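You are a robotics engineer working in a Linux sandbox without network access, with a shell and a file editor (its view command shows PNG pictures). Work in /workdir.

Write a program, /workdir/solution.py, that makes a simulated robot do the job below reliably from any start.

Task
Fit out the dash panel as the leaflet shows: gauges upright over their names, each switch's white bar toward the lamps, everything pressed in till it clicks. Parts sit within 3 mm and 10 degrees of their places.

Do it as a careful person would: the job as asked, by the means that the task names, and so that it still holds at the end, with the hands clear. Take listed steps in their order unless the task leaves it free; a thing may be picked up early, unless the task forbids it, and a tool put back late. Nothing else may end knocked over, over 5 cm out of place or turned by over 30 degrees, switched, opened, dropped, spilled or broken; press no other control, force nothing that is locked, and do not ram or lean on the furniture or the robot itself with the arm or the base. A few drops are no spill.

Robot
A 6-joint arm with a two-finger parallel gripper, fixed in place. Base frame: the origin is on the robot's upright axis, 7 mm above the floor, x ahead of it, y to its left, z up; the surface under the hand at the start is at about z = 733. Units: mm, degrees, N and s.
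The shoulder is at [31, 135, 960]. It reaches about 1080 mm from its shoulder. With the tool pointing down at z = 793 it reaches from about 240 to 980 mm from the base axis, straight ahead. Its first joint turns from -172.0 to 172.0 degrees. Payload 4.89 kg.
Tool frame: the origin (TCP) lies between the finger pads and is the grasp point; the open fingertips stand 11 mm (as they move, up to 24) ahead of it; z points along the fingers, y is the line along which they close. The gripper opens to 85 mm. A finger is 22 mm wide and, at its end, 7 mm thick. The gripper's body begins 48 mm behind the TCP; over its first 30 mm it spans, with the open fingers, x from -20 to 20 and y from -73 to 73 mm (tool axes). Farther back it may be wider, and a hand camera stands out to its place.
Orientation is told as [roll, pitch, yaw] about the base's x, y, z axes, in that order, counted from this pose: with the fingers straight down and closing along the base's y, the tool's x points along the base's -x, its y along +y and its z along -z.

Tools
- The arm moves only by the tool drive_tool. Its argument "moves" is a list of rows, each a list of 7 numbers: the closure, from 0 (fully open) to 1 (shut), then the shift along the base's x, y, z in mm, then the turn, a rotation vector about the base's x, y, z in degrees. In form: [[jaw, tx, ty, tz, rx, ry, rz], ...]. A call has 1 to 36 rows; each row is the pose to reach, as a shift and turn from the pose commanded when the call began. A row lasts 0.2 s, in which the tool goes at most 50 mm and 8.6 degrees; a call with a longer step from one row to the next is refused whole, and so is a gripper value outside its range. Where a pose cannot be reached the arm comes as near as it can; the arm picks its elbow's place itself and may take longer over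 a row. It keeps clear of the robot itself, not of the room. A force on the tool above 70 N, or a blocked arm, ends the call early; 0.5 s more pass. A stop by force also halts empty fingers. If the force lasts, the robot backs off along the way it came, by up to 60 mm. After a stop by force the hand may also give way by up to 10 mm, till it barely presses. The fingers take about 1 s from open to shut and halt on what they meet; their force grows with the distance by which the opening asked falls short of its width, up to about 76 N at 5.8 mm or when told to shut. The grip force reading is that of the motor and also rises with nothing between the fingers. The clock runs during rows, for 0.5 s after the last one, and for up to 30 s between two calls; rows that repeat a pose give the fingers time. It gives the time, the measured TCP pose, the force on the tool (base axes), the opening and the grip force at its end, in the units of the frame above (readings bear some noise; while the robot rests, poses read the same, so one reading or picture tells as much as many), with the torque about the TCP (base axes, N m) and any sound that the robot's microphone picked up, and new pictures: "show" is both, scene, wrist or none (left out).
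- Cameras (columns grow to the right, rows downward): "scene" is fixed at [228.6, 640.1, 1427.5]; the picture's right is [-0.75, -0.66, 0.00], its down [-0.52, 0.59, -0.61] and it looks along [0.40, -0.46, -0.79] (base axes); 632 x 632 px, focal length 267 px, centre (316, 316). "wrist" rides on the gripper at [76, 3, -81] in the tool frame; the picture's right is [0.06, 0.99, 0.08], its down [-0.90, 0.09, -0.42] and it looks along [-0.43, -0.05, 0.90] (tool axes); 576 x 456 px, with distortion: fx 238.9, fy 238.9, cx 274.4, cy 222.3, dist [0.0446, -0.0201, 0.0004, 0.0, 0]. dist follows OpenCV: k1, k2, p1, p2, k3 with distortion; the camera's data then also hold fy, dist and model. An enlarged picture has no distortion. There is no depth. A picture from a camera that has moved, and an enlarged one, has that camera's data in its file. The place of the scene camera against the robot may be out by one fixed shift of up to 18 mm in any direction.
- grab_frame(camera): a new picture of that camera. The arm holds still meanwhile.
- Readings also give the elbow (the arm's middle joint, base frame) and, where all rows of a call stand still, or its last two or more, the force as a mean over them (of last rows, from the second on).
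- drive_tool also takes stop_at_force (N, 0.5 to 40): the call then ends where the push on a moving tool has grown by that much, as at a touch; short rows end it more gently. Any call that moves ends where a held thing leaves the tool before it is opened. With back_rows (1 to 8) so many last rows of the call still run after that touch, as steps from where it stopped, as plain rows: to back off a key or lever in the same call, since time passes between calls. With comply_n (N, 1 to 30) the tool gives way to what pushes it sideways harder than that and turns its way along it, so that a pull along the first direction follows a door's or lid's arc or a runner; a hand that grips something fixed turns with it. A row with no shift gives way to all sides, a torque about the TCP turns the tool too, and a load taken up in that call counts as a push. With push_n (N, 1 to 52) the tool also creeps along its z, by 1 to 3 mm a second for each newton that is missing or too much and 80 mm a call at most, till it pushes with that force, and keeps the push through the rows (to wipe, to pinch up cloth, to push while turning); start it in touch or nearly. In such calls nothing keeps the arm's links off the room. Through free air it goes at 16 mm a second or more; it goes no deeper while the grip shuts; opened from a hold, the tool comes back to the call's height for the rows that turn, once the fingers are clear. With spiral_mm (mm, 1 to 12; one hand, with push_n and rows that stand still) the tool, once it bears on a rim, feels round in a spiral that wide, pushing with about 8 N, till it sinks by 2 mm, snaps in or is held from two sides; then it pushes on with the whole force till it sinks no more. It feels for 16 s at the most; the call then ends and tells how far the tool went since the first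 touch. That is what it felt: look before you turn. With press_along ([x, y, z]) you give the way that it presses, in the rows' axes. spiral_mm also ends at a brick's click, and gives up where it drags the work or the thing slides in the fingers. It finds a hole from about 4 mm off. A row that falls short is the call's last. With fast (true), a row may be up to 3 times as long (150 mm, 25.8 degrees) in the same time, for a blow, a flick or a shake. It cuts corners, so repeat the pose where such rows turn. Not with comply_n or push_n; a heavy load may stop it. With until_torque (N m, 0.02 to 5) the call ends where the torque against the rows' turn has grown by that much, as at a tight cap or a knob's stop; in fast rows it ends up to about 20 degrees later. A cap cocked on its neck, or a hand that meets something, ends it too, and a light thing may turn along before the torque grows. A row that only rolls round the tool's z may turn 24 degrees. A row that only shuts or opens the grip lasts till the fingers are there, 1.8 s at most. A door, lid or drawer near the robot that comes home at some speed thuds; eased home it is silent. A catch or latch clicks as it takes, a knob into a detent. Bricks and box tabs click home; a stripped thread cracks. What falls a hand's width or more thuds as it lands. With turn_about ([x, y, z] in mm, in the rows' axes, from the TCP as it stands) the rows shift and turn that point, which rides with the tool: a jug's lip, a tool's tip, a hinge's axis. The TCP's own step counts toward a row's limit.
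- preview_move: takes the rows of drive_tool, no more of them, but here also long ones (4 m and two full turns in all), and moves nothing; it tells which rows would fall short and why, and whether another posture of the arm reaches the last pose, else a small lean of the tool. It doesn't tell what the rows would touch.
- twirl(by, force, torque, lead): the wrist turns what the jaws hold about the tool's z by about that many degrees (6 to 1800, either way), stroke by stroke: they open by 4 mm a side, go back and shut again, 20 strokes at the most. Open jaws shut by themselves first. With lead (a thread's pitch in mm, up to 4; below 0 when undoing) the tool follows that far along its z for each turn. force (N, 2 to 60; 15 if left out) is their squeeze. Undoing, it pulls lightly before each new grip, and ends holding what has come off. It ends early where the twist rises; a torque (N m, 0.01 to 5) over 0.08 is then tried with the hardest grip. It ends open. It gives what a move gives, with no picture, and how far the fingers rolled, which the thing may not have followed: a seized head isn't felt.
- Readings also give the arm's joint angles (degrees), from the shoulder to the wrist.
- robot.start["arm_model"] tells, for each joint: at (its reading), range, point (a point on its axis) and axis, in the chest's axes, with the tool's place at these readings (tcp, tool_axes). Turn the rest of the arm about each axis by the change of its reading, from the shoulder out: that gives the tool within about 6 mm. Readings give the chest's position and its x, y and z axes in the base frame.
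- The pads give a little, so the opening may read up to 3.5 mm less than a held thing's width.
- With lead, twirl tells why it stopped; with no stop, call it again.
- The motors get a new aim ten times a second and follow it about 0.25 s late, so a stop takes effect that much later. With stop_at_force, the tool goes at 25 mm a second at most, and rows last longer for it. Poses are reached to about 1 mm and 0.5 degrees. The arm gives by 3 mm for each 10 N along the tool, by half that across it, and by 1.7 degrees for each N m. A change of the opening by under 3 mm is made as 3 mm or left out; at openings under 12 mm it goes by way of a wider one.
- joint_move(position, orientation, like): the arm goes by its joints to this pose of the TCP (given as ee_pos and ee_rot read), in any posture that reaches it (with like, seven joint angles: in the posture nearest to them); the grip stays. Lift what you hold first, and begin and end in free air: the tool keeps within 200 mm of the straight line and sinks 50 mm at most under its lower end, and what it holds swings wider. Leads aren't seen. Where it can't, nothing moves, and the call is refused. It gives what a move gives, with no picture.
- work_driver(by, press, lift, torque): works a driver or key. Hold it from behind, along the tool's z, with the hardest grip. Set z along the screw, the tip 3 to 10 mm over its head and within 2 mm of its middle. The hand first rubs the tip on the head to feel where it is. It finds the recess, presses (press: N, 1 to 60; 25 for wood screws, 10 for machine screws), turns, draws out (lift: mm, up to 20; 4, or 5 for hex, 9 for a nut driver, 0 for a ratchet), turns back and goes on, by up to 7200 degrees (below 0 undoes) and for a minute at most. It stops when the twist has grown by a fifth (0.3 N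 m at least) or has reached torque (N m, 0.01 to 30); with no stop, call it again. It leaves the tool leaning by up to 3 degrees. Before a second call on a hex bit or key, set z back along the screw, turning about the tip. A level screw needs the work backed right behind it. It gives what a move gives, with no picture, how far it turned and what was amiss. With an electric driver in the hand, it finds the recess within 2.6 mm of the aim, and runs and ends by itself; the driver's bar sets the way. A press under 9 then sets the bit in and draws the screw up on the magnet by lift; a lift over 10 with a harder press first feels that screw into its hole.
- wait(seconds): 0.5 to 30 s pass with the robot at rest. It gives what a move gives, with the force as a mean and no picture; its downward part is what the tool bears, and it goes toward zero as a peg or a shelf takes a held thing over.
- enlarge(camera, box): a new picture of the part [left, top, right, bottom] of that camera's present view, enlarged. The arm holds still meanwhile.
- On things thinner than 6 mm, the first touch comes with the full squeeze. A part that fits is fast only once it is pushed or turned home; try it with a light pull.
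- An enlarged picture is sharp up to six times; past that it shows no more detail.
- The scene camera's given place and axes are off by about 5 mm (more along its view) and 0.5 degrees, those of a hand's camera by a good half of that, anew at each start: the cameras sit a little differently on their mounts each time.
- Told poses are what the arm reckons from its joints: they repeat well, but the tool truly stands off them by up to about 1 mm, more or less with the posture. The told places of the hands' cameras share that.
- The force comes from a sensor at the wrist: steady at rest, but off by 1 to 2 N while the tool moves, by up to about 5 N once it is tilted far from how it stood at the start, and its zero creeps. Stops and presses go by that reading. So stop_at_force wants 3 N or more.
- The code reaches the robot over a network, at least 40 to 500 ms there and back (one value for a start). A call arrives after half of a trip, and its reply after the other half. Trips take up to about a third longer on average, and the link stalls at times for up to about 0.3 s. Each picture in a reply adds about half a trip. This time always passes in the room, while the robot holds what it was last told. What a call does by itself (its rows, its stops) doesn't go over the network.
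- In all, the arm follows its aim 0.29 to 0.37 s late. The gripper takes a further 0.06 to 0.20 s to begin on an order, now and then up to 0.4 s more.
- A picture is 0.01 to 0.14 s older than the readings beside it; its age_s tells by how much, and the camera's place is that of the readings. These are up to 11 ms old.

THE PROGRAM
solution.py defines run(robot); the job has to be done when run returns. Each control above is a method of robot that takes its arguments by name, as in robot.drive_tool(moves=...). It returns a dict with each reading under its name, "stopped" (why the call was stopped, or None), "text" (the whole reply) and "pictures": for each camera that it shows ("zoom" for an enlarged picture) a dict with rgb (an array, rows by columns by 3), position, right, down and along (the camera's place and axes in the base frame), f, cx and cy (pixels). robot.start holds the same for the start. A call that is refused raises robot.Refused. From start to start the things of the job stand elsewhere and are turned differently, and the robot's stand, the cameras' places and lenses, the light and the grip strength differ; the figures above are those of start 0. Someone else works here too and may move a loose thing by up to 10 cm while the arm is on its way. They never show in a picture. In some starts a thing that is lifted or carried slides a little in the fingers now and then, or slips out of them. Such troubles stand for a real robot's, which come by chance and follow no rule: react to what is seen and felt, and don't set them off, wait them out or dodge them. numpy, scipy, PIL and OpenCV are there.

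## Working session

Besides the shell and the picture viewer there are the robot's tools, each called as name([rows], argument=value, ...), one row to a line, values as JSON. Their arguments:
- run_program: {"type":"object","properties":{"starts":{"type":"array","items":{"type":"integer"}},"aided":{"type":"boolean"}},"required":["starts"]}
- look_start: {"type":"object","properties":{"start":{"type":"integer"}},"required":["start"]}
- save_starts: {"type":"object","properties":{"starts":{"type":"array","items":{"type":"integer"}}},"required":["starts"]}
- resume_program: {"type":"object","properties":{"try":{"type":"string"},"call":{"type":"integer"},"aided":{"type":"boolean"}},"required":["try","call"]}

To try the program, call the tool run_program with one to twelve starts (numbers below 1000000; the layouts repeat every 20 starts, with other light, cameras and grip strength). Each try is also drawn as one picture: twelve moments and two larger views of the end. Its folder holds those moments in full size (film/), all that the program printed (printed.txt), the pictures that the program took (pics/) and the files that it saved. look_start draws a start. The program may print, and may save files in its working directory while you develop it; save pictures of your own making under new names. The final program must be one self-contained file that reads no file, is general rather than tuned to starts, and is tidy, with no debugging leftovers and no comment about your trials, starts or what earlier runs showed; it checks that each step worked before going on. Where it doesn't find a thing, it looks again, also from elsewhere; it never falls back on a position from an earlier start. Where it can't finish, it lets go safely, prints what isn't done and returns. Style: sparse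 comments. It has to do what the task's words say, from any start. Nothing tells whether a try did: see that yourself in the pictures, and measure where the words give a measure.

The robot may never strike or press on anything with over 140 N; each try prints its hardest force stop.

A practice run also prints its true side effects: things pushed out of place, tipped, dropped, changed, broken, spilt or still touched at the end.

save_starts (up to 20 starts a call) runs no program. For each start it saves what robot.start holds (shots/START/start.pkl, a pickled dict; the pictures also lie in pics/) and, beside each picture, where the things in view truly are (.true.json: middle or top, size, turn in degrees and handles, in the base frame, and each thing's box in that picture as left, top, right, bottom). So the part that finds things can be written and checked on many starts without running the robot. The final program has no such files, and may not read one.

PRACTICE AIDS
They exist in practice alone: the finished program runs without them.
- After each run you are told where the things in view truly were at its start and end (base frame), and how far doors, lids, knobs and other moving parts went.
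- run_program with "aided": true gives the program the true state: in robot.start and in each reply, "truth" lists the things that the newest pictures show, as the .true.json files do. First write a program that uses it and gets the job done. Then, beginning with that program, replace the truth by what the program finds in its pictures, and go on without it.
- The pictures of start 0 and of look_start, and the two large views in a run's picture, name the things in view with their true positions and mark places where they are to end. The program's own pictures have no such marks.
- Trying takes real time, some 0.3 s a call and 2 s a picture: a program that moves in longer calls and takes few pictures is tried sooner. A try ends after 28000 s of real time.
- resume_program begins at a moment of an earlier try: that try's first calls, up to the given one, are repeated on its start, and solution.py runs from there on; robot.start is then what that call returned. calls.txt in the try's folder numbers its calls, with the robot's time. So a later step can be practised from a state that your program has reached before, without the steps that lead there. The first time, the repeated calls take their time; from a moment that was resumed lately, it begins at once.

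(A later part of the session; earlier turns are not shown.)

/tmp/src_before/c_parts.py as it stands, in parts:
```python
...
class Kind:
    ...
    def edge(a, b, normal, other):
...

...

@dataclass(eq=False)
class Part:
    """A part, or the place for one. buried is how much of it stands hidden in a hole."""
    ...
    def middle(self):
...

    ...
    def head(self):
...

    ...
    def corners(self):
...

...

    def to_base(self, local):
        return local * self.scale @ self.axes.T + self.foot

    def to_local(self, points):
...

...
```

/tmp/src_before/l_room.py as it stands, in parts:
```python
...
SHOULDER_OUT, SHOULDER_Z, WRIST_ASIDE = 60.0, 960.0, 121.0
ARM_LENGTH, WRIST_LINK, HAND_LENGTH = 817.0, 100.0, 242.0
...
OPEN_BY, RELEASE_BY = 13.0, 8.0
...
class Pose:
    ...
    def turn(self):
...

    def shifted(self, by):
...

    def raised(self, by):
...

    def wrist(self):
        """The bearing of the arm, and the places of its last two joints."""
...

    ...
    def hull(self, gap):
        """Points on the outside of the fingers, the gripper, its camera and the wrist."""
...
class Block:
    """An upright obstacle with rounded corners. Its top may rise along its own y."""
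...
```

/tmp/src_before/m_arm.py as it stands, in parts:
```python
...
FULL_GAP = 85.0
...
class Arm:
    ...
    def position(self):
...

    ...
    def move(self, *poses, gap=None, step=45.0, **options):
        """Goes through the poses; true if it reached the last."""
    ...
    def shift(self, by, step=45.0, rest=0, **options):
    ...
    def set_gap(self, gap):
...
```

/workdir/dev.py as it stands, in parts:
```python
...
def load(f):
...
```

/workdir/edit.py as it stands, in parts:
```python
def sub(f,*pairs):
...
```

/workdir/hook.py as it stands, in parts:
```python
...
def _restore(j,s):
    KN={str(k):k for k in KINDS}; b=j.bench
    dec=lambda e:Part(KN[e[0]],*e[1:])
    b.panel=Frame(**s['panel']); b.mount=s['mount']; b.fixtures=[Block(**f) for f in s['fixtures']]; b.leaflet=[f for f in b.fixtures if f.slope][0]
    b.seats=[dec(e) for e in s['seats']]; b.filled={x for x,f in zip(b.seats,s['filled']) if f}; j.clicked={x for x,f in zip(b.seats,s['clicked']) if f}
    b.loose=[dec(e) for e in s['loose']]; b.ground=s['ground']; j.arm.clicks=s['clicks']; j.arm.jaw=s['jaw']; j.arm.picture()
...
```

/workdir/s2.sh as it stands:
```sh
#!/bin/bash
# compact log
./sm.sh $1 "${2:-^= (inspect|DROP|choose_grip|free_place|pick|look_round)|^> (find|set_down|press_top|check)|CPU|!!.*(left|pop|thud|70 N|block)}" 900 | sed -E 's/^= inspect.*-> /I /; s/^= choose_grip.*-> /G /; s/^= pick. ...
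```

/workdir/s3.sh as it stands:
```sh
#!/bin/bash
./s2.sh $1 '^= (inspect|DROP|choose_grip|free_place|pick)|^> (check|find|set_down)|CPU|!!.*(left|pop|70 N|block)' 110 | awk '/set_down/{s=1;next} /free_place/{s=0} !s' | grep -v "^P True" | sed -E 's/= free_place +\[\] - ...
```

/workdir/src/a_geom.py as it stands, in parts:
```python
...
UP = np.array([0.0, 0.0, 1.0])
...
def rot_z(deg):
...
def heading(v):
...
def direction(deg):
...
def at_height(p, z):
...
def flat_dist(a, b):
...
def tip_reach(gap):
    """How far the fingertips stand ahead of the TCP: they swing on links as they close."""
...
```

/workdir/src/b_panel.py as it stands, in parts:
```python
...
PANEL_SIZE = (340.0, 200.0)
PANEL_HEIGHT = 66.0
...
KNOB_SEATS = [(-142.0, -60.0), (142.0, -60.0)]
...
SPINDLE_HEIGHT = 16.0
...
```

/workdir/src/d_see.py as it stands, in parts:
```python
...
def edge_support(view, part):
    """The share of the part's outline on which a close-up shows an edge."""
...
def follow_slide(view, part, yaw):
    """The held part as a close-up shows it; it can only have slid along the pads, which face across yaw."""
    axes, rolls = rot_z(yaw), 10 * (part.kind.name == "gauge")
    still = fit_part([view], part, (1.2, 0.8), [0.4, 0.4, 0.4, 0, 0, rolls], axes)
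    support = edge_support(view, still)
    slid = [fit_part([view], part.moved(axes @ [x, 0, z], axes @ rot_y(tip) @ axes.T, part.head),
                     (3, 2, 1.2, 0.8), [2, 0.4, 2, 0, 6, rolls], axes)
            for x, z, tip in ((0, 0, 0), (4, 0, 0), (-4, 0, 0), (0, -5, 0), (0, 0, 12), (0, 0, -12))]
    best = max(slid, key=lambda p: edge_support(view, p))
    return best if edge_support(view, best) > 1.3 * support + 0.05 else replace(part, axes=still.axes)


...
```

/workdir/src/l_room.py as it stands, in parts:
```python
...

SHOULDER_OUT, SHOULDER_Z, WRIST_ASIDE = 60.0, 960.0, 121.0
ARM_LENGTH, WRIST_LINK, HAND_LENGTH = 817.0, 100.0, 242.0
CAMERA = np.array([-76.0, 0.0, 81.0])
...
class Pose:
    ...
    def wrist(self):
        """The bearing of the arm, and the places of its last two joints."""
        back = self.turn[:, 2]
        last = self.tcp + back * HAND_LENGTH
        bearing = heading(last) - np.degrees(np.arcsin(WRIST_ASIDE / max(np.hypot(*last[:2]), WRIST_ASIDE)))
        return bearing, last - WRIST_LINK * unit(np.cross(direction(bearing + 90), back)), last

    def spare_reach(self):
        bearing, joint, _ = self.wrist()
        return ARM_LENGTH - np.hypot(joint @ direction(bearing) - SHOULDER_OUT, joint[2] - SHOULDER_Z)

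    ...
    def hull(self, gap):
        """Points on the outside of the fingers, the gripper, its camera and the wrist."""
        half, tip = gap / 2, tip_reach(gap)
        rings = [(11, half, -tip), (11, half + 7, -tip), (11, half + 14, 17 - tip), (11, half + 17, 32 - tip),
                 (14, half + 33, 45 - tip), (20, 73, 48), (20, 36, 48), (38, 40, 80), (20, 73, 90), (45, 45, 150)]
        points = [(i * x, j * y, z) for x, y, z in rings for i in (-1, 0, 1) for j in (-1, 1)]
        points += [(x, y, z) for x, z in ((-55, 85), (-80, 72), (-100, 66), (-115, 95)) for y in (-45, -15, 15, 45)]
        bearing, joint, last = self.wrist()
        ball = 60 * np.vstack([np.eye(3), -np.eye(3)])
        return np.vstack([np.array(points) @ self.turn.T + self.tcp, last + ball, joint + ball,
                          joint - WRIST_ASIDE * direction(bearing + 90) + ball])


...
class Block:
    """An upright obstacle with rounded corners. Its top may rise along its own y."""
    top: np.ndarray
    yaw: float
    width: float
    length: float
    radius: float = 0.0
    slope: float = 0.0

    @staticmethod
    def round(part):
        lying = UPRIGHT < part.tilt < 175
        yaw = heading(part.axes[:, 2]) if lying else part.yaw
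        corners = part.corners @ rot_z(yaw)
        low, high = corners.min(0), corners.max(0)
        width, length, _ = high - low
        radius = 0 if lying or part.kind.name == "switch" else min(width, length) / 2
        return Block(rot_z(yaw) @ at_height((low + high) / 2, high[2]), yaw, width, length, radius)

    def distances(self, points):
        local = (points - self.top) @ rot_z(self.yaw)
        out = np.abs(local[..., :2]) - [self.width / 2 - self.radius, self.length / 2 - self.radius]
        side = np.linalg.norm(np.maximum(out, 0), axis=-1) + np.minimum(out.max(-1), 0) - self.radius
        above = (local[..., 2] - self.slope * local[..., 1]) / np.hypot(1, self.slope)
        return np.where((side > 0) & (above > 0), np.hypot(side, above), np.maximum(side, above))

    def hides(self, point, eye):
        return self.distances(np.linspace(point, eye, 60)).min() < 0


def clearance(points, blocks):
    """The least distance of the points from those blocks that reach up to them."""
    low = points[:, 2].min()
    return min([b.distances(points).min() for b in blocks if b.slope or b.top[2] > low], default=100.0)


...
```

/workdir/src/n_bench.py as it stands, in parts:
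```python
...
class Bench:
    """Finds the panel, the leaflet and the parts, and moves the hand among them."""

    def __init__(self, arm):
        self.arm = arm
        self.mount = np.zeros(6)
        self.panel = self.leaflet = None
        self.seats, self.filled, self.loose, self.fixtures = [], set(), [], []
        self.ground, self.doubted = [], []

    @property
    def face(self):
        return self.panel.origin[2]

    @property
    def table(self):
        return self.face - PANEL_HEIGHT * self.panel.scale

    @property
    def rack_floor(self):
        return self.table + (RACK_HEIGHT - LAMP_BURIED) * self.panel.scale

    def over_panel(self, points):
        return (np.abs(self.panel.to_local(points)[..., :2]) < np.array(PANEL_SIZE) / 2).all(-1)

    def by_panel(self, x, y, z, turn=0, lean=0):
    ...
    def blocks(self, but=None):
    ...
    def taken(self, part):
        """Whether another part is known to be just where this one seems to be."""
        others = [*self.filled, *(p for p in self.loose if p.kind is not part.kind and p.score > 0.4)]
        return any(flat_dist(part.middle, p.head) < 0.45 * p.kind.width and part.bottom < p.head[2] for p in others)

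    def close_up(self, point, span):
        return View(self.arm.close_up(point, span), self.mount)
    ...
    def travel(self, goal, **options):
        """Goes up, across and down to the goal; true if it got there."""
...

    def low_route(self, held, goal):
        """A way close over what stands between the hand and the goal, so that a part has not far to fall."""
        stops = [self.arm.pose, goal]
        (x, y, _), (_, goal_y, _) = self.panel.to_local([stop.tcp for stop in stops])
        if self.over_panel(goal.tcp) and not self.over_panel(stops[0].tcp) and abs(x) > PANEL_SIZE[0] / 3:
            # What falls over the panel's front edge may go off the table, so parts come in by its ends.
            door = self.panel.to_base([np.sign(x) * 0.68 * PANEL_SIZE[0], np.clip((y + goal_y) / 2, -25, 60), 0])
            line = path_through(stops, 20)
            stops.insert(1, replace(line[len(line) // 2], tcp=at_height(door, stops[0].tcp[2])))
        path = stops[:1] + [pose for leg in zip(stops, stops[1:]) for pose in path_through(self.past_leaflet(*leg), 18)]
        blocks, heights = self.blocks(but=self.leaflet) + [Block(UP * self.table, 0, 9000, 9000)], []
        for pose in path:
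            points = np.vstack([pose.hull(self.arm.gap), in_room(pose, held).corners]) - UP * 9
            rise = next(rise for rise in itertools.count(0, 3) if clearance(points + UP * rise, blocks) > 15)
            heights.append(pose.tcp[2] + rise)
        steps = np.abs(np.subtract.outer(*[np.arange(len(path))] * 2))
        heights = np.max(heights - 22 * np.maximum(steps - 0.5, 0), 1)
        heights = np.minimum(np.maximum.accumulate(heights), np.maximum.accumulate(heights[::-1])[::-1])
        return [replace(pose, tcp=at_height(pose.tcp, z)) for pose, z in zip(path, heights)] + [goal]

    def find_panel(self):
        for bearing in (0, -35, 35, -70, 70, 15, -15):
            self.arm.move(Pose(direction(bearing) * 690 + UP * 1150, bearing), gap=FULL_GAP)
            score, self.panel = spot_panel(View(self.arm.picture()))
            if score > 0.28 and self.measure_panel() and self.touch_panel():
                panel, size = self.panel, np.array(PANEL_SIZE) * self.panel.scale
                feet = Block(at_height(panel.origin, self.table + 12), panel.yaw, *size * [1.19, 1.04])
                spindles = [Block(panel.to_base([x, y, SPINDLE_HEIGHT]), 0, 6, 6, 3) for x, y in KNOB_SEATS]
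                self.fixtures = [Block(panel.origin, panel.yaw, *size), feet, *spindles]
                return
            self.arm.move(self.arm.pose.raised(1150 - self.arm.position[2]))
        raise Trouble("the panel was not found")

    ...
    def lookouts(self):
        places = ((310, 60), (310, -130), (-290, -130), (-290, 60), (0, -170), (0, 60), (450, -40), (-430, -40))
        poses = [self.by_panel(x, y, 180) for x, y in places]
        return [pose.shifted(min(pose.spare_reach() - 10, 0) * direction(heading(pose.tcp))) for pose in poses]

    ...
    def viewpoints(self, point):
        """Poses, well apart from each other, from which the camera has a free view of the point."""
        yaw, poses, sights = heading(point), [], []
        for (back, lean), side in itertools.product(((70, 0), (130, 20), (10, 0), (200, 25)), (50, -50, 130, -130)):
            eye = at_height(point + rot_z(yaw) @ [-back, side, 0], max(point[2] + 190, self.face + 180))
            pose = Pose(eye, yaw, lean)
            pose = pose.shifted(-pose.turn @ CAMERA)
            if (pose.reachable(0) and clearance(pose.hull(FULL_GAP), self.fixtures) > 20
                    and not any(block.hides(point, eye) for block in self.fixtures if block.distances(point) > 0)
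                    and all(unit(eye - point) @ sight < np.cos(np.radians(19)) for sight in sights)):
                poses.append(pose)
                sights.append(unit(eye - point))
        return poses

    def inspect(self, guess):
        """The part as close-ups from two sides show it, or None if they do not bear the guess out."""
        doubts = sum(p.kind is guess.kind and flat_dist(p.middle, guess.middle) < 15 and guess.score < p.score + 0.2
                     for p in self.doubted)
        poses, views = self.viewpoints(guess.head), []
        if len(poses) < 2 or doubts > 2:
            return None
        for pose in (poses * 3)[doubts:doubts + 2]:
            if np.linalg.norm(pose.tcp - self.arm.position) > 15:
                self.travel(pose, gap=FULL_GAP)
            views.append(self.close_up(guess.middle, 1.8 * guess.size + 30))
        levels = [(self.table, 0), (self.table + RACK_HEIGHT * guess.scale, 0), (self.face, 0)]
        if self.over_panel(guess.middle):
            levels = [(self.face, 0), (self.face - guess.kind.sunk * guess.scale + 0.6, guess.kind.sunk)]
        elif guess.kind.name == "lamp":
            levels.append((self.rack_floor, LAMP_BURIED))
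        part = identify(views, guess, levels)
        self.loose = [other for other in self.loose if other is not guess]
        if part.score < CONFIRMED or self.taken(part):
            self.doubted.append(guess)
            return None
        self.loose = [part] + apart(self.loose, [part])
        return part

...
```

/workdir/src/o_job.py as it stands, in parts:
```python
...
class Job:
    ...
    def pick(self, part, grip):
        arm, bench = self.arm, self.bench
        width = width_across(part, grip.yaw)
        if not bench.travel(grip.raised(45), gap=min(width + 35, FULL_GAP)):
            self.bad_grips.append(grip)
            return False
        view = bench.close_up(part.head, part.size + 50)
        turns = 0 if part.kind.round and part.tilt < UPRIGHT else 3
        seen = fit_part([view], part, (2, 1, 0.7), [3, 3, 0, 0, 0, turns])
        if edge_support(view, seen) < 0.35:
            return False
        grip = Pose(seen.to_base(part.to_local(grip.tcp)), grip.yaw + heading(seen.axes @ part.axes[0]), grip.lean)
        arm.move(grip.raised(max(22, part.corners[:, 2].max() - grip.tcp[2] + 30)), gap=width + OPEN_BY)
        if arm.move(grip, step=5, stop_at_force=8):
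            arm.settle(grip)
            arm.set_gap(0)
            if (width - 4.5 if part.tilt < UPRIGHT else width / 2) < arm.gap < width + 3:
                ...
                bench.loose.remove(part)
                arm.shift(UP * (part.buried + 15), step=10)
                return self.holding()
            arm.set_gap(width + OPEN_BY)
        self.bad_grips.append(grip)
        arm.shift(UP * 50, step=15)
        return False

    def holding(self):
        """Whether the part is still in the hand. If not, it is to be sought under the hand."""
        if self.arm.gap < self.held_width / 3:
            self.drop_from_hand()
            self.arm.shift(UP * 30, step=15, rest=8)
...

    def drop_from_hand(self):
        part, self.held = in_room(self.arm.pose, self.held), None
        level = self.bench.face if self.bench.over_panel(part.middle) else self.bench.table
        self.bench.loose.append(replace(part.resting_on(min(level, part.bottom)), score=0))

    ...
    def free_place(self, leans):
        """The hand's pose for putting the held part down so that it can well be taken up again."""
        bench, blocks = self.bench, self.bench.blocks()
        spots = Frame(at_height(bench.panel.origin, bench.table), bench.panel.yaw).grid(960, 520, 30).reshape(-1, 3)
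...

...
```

View /workdir/v/a.png

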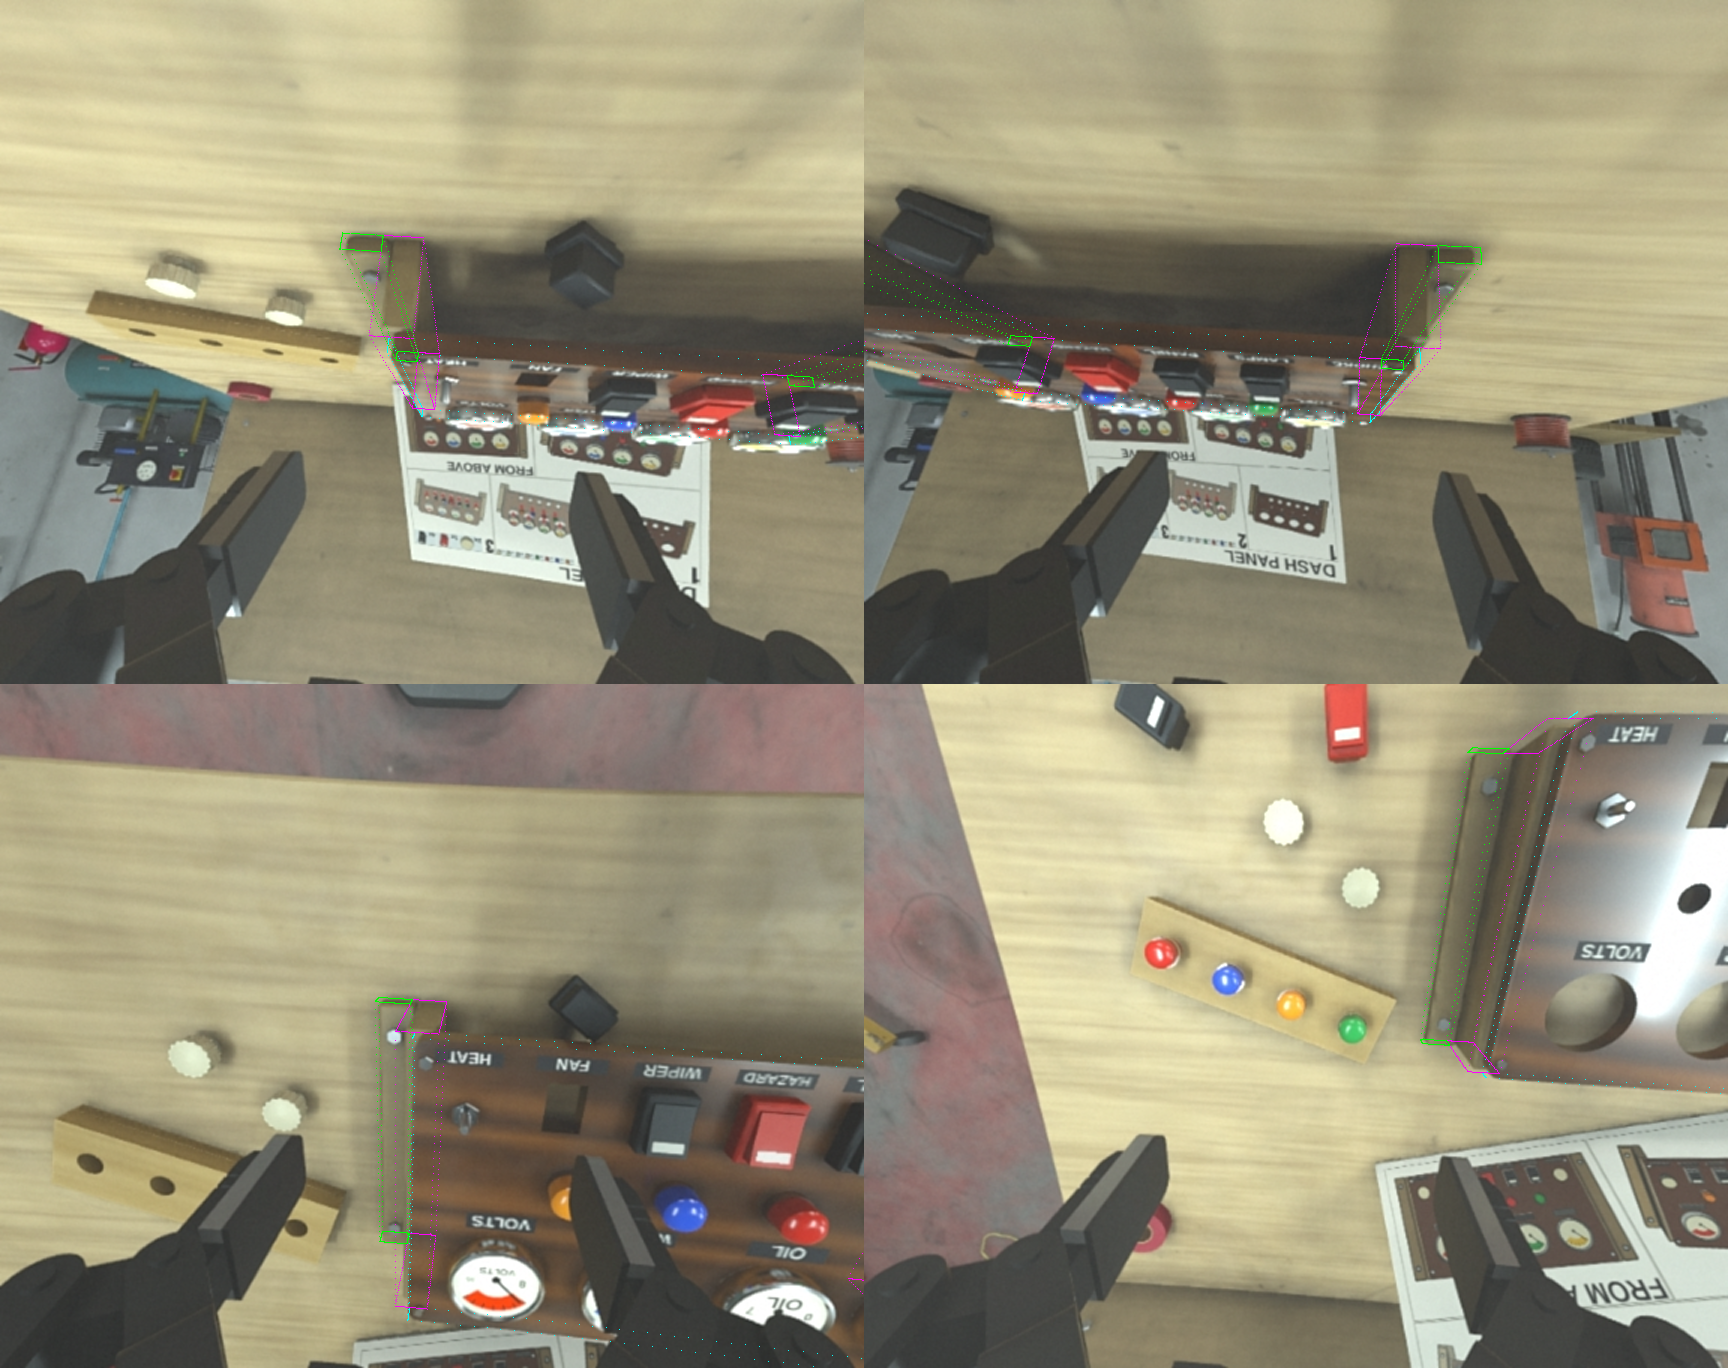

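```bash
cd /workdir && cat > e1.py <<'EOF'
from edit import sub
sub('src/d_see.py',"    return best if edge_support(view, best) > 1.3 * support + 0.05 else replace(part, axes=still.axes)",
"    return best if support < min(0.66, edge_support(view, best) - 0.1) else replace(part, axes=still.axes)")
sub('src/l_room.py',"SHOULDER_OUT, SHOULDER_Z, WRIST_ASIDE = 60.0, 960.0, 121.0\nARM_LENGTH, WRIST_LINK, HAND_LENGTH = 817.0, 100.0, 242.0",
"SHOULDER = np.array([60.0, 0.0, 960.0])\nARM_LENGTH, WRIST_ASIDE, WRIST_LINK, HAND_LENGTH = 816.5, 133.5, 100.0, 242.0",
"""        bearing = heading(last) - np.degrees(np.arcsin(WRIST_ASIDE / max(np.hypot(*last[:2]), WRIST_ASIDE)))
""","""        bearing = heading(last - SHOULDER) - np.degrees(np.arcsin(min(WRIST_ASIDE / flat_dist(last, SHOULDER), 1)))
""",
"np.hypot(joint @ direction(bearing) - SHOULDER_OUT, joint[2] - SHOULDER_Z)","np.hypot((joint - SHOULDER) @ direction(bearing), (joint - SHOULDER)[2])",
'''        """Points on the outside of the fingers, the gripper, its camera and the wrist."""
        half, tip = gap / 2, tip_reach(gap)
        rings = [(11, half, -tip), (11, half + 7, -tip), (11, half + 14, 17 - tip), (11, half + 17, 32 - tip),
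                 (14, half + 33, 45 - tip), (20, 73, 48), (20, 36, 48), (38, 40, 80), (20, 73, 90), (45, 45, 150)]
        points = [(i * x, j * y, z) for x, y, z in rings for i in (-1, 0, 1) for j in (-1, 1)]
        points += [(x, y, z) for x, z in ((-55, 85), (-80, 72), (-100, 66), (-115, 95)) for y in (-45, -15, 15, 45)]
''','''        """Points on the outside of the hand and the wrist."""
''',"np.vstack([np.array(points) @ self.turn.T","np.vstack([hand_points(gap) @ self.turn.T",
'''@dataclass
class Pose:''','''@cache
def hand_points(gap):
    """Points on the outside of the fingers, the gripper and its camera, in the hand's axes."""
    def dense(nodes):
        return np.vstack([np.linspace(a, b, 3, endpoint=False) for a, b in zip(nodes, nodes[1:])] + [nodes[-1]])

    half, tip = gap / 2, tip_reach(gap)
    rings = [(11, half, -tip), (11, half + 7, -tip), (11, half + 14, 17 - tip), (11, half + 17, 32 - tip),
             (14, half + 33, 45 - tip), (20, 73, 48), (20, 36, 48), (38, 40, 80), (20, 73, 90), (45, 45, 150)]
    camera = [(-55, 85), (-80, 72), (-100, 66), (-115, 95)]
    return np.array([(i * x, j * y, z) for x, y, z in dense(rings) for i in (-1, 0, 1) for j in (-1, 1)]
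                    + [(x, y, z) for x, z in dense(camera) for y in (-45, -15, 15, 45)])


@dataclass
class Pose:''',
'''    slope: float = 0.0

''','''    slope: float = 0.0
    depth: float = 1000.0

''',"        width, length, _ = high - low","        width, length, height = high - low",
"yaw, width, length, radius)","yaw, width, length, radius, depth=height)",
"""        return np.where((side > 0) & (above > 0), np.hypot(side, above), np.maximum(side, above))""",
"""        off = np.maximum(above, -above - self.depth)
        return np.where((side > 0) & (off > 0), np.hypot(side, off), np.maximum(side, off))""",
'''def clearance(points, blocks):''','''def solid(blocks):
    """The blocks, with no room left under them."""
    return [replace(block, depth=Block.depth) for block in blocks]


def panel_blocks(panel):
    """The plate with what hangs under it, the walls and feet at its ends, and the spindles of the knobs."""
    def block(top, width, length, **more):
        return Block(panel.to_base(top), panel.yaw, width * panel.scale, length * panel.scale, **more)

    return ([block([0, 0, 0], *PANEL_SIZE, depth=18)]
            + [block([side * 167, 0, -10], 20, 202) for side in (-1, 1)]
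            + [block([side * 188, 0, 12 - PANEL_HEIGHT], 28, 204) for side in (-1, 1)]
            + [block([x, y, SPINDLE_HEIGHT], 7, 7, radius=3) for x, y in KNOB_SEATS])


def clearance(points, blocks):''')
sub('src/n_bench.py',"""                panel, size = self.panel, np.array(PANEL_SIZE) * self.panel.scale
                feet = Block(at_height(panel.origin, self.table + 12), panel.yaw, *size * [1.19, 1.04])
                spindles = [Block(panel.to_base([x, y, SPINDLE_HEIGHT]), 0, 6, 6, 3) for x, y in KNOB_SEATS]
                self.fixtures = [Block(panel.origin, panel.yaw, *size), feet, *spindles]
""","""                self.fixtures = panel_blocks(self.panel)
""",
"""    def over_panel(self, points):
        return (np.abs(self.panel.to_local(points)[..., :2]) < np.array(PANEL_SIZE) / 2).all(-1)
""","""    def over_panel(self, points, margin=0):
        return (np.abs(self.panel.to_local(points)[..., :2]) < np.array(PANEL_SIZE) / 2 + margin).all(-1)

    def on_panel(self, part):
        return self.over_panel(part.middle) and part.middle[2] > self.face - 26 * self.panel.scale
""",
"""        return any(flat_dist(part.middle, p.head) < 0.45 * p.kind.width and part.bottom < p.head[2] for p in others)
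""","""        return any(flat_dist(part.middle, p.head) < 0.45 * p.kind.width
                   and p.bottom - part.size < part.bottom < p.head[2] for p in others)
""",
"""    def low_route(self""","""    def way_out(self, grip, gap, part):
        \"\"\"The level shift along the pads that takes the hand and the part out from under the panel's edge.\"\"\"
        points = np.vstack([grip.hull(gap), part.corners])
        points = points[(points[:, 2] < self.face - 12) & (not self.on_panel(part))]
        shifts = (direction(grip.yaw) * far for far in sorted(range(-150, 151, 10), key=abs))
        return next((by for by in shifts if not self.over_panel(points + by, [0, 6]).any()), np.zeros(3))

    def low_route(self""",
"blocks, heights = self.blocks(but=self.leaflet) + [","blocks, heights = solid(self.blocks(but=self.leaflet)) + [",
"        if self.over_panel(guess.middle):\n","        if self.on_panel(guess):\n",
"        poses = [self.by_panel(x, y, 180) for x, y in places]\n","        poses = [self.by_panel(x, y, 180) for x, y in places] + [self.by_panel(0, -170, 110, lean=40)]\n",
"""        for (back, lean), side in itertools.product(((70, 0), (130, 20), (10, 0), (200, 25)), (50, -50, 130, -130)):
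            eye = at_height(point + rot_z(yaw) @ [-back, side, 0], max(point[2] + 190, self.face + 180))
""","""        stands = ((70, 190, 0), (130, 190, 20), (10, 190, 0), (200, 190, 25), (190, 90, 45))
        for (back, up, lean), side in itertools.product(stands, (50, -50, 130, -130)):
            eye = at_height(point + rot_z(yaw) @ [-back, side, 0], max(point[2], self.face - 10) + up)
""")
sub('src/o_job.py',"""        if not bench.travel(grip.raised(45), gap=min(width + 35, FULL_GAP)):
""","""        out = bench.way_out(grip, width + OPEN_BY, part)
        if not bench.travel(grip.shifted(out).raised(45), gap=min(width + 35, FULL_GAP)):
""",
"""        arm.move(grip.raised(max(22, part.corners[:, 2].max() - grip.tcp[2] + 30)), gap=width + OPEN_BY)
        if arm.move(grip, step=5, stop_at_force=8):
""","""        arm.move(grip.shifted(out).raised(max(22, part.top - grip.tcp[2] + 30)), gap=width + OPEN_BY)
        if arm.move(grip.shifted(out), grip, step=5, stop_at_force=8):
""",
"""                arm.shift(UP * (part.buried + 15), step=10)
                return self.holding()
""","""                clear = grip.shifted(out).raised(2)
                arm.move(clear, clear.raised(part.buried + 13), step=10)
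                return self.holding()
""",
"""        self.bad_grips.append(grip)
        arm.shift(UP * 50, step=15)
        return False
""","""        self.bad_grips.append(grip)
        clear = replace(grip, tcp=at_height(grip.tcp + out, arm.position[2]))
        arm.move(clear, clear.raised(50), step=15)
        return False
""",
"""        if self.arm.gap < self.held_width / 3:
""","""        if self.arm.gap < self.held_width - 3:
            self.arm.set_gap(0)
        if self.arm.gap < self.held_width / 3:
""",
"self.bench.face if self.bench.over_panel(part.middle) else","self.bench.face if self.bench.on_panel(part) else",
"bench, blocks = self.bench, self.bench.blocks()","bench, blocks = self.bench, solid(self.bench.blocks())")
sub('src/c_parts.py',"""    def to_base(self, local):
        return local * self.scale""","""    @property
    def top(self):
        return float(self.corners[:, 2].max())

    def to_base(self, local):
        return local * self.scale""")
sub('hook.py',"b.leaflet=[f for f in b.fixtures if f.slope][0]","b.leaflet=[f for f in b.fixtures if f.slope][0]; b.fixtures=panel_blocks(b.panel)+b.fixtures[[f is b.leaflet for f in b.fixtures].index(True):]")
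sub('t5.py',"b.leaflet=[f for f in b.fixtures if f.slope][0]","b.leaflet=[f for f in b.fixtures if f.slope][0]; b.fixtures=panel_blocks(b.panel)+b.fixtures[[f is b.leaflet for f in b.fixtures].index(True):]")
EOF
python e1.py; cat > res.sh <<'EOF'
#!/bin/bash
# res.sh RUN CALL [extra]: builds a solution that continues from that state
cd /workdir
python - "$1" "$2" <<'PY'
import pickle,sys
s=pickle.load(open(f'runs/{sys.argv[1]}/states.pkl','rb'))[int(sys.argv[2])]
open('x2.py','w').write(f'''
_S=pickle.loads({pickle.dumps(s)!r})
_hook1=_hook
def _hook(R):
    _hook1(R)
    def fp(b):
        _restore(R.job,_S); pickle.dump((b.panel.origin,b.panel.yaw,b.panel.scale,b.mount),open('cal.pkl','wb'))
    Bench.find_panel=fp; Bench.read_leaflet=Bench.survey=lambda b:None
''')
PY
./mk.sh x2.py $3 $4
EOF
chmod +x res.sh; ./res.sh 021_start24 400
```

```text
1708 solution.py
```

resume_program(try="021_start24", call=400, aided=true)

```text
start 24: the program ran to its end; ended at 1330 s after 166 calls; force stops 0; side effects: none; picture: runs/023_start24/film.png
truly, at the start (base frame, mm): fuel gauge middle [727.0, 601.0, 763.0], turned -27.0 degrees; oil gauge middle [783.0, 498.0, 770.0], turned -117.0 degrees; water gauge middle [671.0, 466.0, 767.0], turned -73.0 degrees; volts gauge middle [906.0, 478.0, 765.0], turned -104.0 degrees; green warning lamp middle [816.0, -62.0, 769.0], turned 127.0 degrees; red warning lamp middle [764.0, -216.0, 769.0], turned -130.0 degrees; blue warning lamp middle [781.0, -164.0, 769.0], turned -114.0 degrees; orange warning lamp middle [799.0, -113.0, 769.0], turned 146.0 degrees; black rocker switch middle [611.0, -210.0, 759.0], turned -31.0 degrees; black rocker switch middle [552.0, 581.0, 759.0], turned 180.0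 degrees; red rocker switch middle [613.0, -83.0, 759.0], turned -83.0 degrees; black rocker switch middle [554.0, 40.0, 759.0], turned -84.0 degrees; black rocker switch middle [548.0, 486.0, 759.0], turned -72.0 degrees; cream knob middle [709.0, -65.0, 753.0], turned -95.0 degrees; cream knob middle [668.0, -124.0, 753.0], turned -71.0 degrees
truly, at the end (base frame, mm): fuel gauge middle [780.0, 348.0, 802.0], turned -90.0 degrees; oil gauge middle [781.0, 264.0, 796.0], turned -89.0 degrees; water gauge middle [781.0, 180.0, 798.0], turned -89.0 degrees; volts gauge middle [782.0, 96.0, 800.0], turned -89.0 degrees; green warning lamp middle [706.0, 312.0, 811.0], turned 98.0 degrees; red warning lamp middle [706.0, 252.0, 811.0], turned -70.0 degrees; blue warning lamp middle [707.0, 191.0, 811.0], turned -130.0 degrees; orange warning lamp middle [707.0, 131.0, 811.0], turned 177.0 degrees; black rocker switch middle [654.0, 320.0, 810.0], turned -90.0 degrees; black rocker switch middle [654.0, 271.0, 810.0], turned -90.0 degrees; red rocker switch middle [655.0, 221.0, 810.0], turned -89.0 degrees; black rocker switch middle [655.0, 122.0, 810.0], turned -90.0 degrees; black rocker switch middle [655.0, 171.0, 810.0], turned -90.0 degrees; cream knob middle [661.0, 374.0, 827.0], turned -76.0 degrees; cream knob middle [663.0, 68.0, 827.0], turned -51.0 degrees; leaflet middle [1008.0, 194.0, 867.0], turned -73.0 degrees
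The panel is fitted out and every part clicked.
```

```bash
cd /workdir && ./s3.sh 023_start24 | head -50
```

```text
> check [<780 348 801] y-90 t0 s0.00
> find black switch
I <613 139 757] y143 t172 s0.72 | err [-0.3 0.2 0.1] y143 t171>
  G([605 140 769] y358 l36), -13.28]
= free_place -> Pose([637 -211 769] y260 l-60)
> find black switch
I <633 -198 754] y-92 t85 s0.83 | err [-0.3 0.2 0.2] y-107 t82>
  G([638 -184 768] y252 l22), 1.56]
= free_place -> Pose([637 -210 776] y260 l-60)
  G([621 -199 767] y360 l29), 1.46]
  G([622 -205 767] y20 l29), 1.07]
  G([625 -210 767] y40 l29), 0.71]
  G([630 -214 767] y60 l29), 0.38]
  G([634 -224 765] y-100 l-52), 0.95]
  G([643 -224 765] y-80 l-52), 1.21]
  G([644 -208 765] y-60 l0), 1.28]
  G([646 -56.2 765] y-40 l0), 1.39]
  G([646 521 765] y-0 l0), 1.22]
  G([649 -195 765] y20 l0), 0.90]
  G([647 -191 765] y40 l0), 0.57]
  G([644 -189 765] y240 l0), 0.26]
  G([612 -181 767] y260 l29), 0.79]
  G([636 -181 767] y280 l29), 1.13]
  G([600 -183 767] y300 l29), 1.55]
  G([595 -187 767] y320 l29), 1.98]
  G([622 -193 767] y340 l29), 1.88]
= free_place -> Pose([619 -191 769] y340 l27)
> find black switch
I <639 -198 758] y164 t170 s0.44 | err [2. -0.4 4.2] y-20 t82>
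  G([636 -193 767] y299 l22), -5.26]
P False
> find black switch
I <637 -197 757] y-179 t106 s0.44 | err [0.3 0.2 3.2] y-20 t82>
  G([626 -196 765] y354 l0), 1.04]
= free_place -> Pose([638 -191 765] y280 l-16)
> find black switch
I <637 -196 753] y-93 t83 s0.88 | err [-0.4 -0.1 -0.2] y-87 t82>
  G([637 -180 768] y272 l22), 1.90]
= free_place -> Pose([637 -211 776] y260 l-60)
> find black switch
I <639 -199 759 ] y-100 t0 s0.73 | err [0.8 -0.4 0. ] y-100 t0>
  G([639 -199 787 ] y-10 l0), 7.37]
> find cream knob
I <708 -64.9 752] y0 t0 s0.88 | err [-0.2 0.1 -0.8] y-95 t0>
  G([708 -64.9 771] y340 l0), 9.03]
> find cream knob
I <668 -124 752] y0 t0 s0.81 | err [0.3 -0.2 -0.8] y-71 t0>
  G([668 -124 771] y340 l0), 9.27]
> check [<780 348 801] y-90 t0 s0.00
CPU 1681516502000002
```

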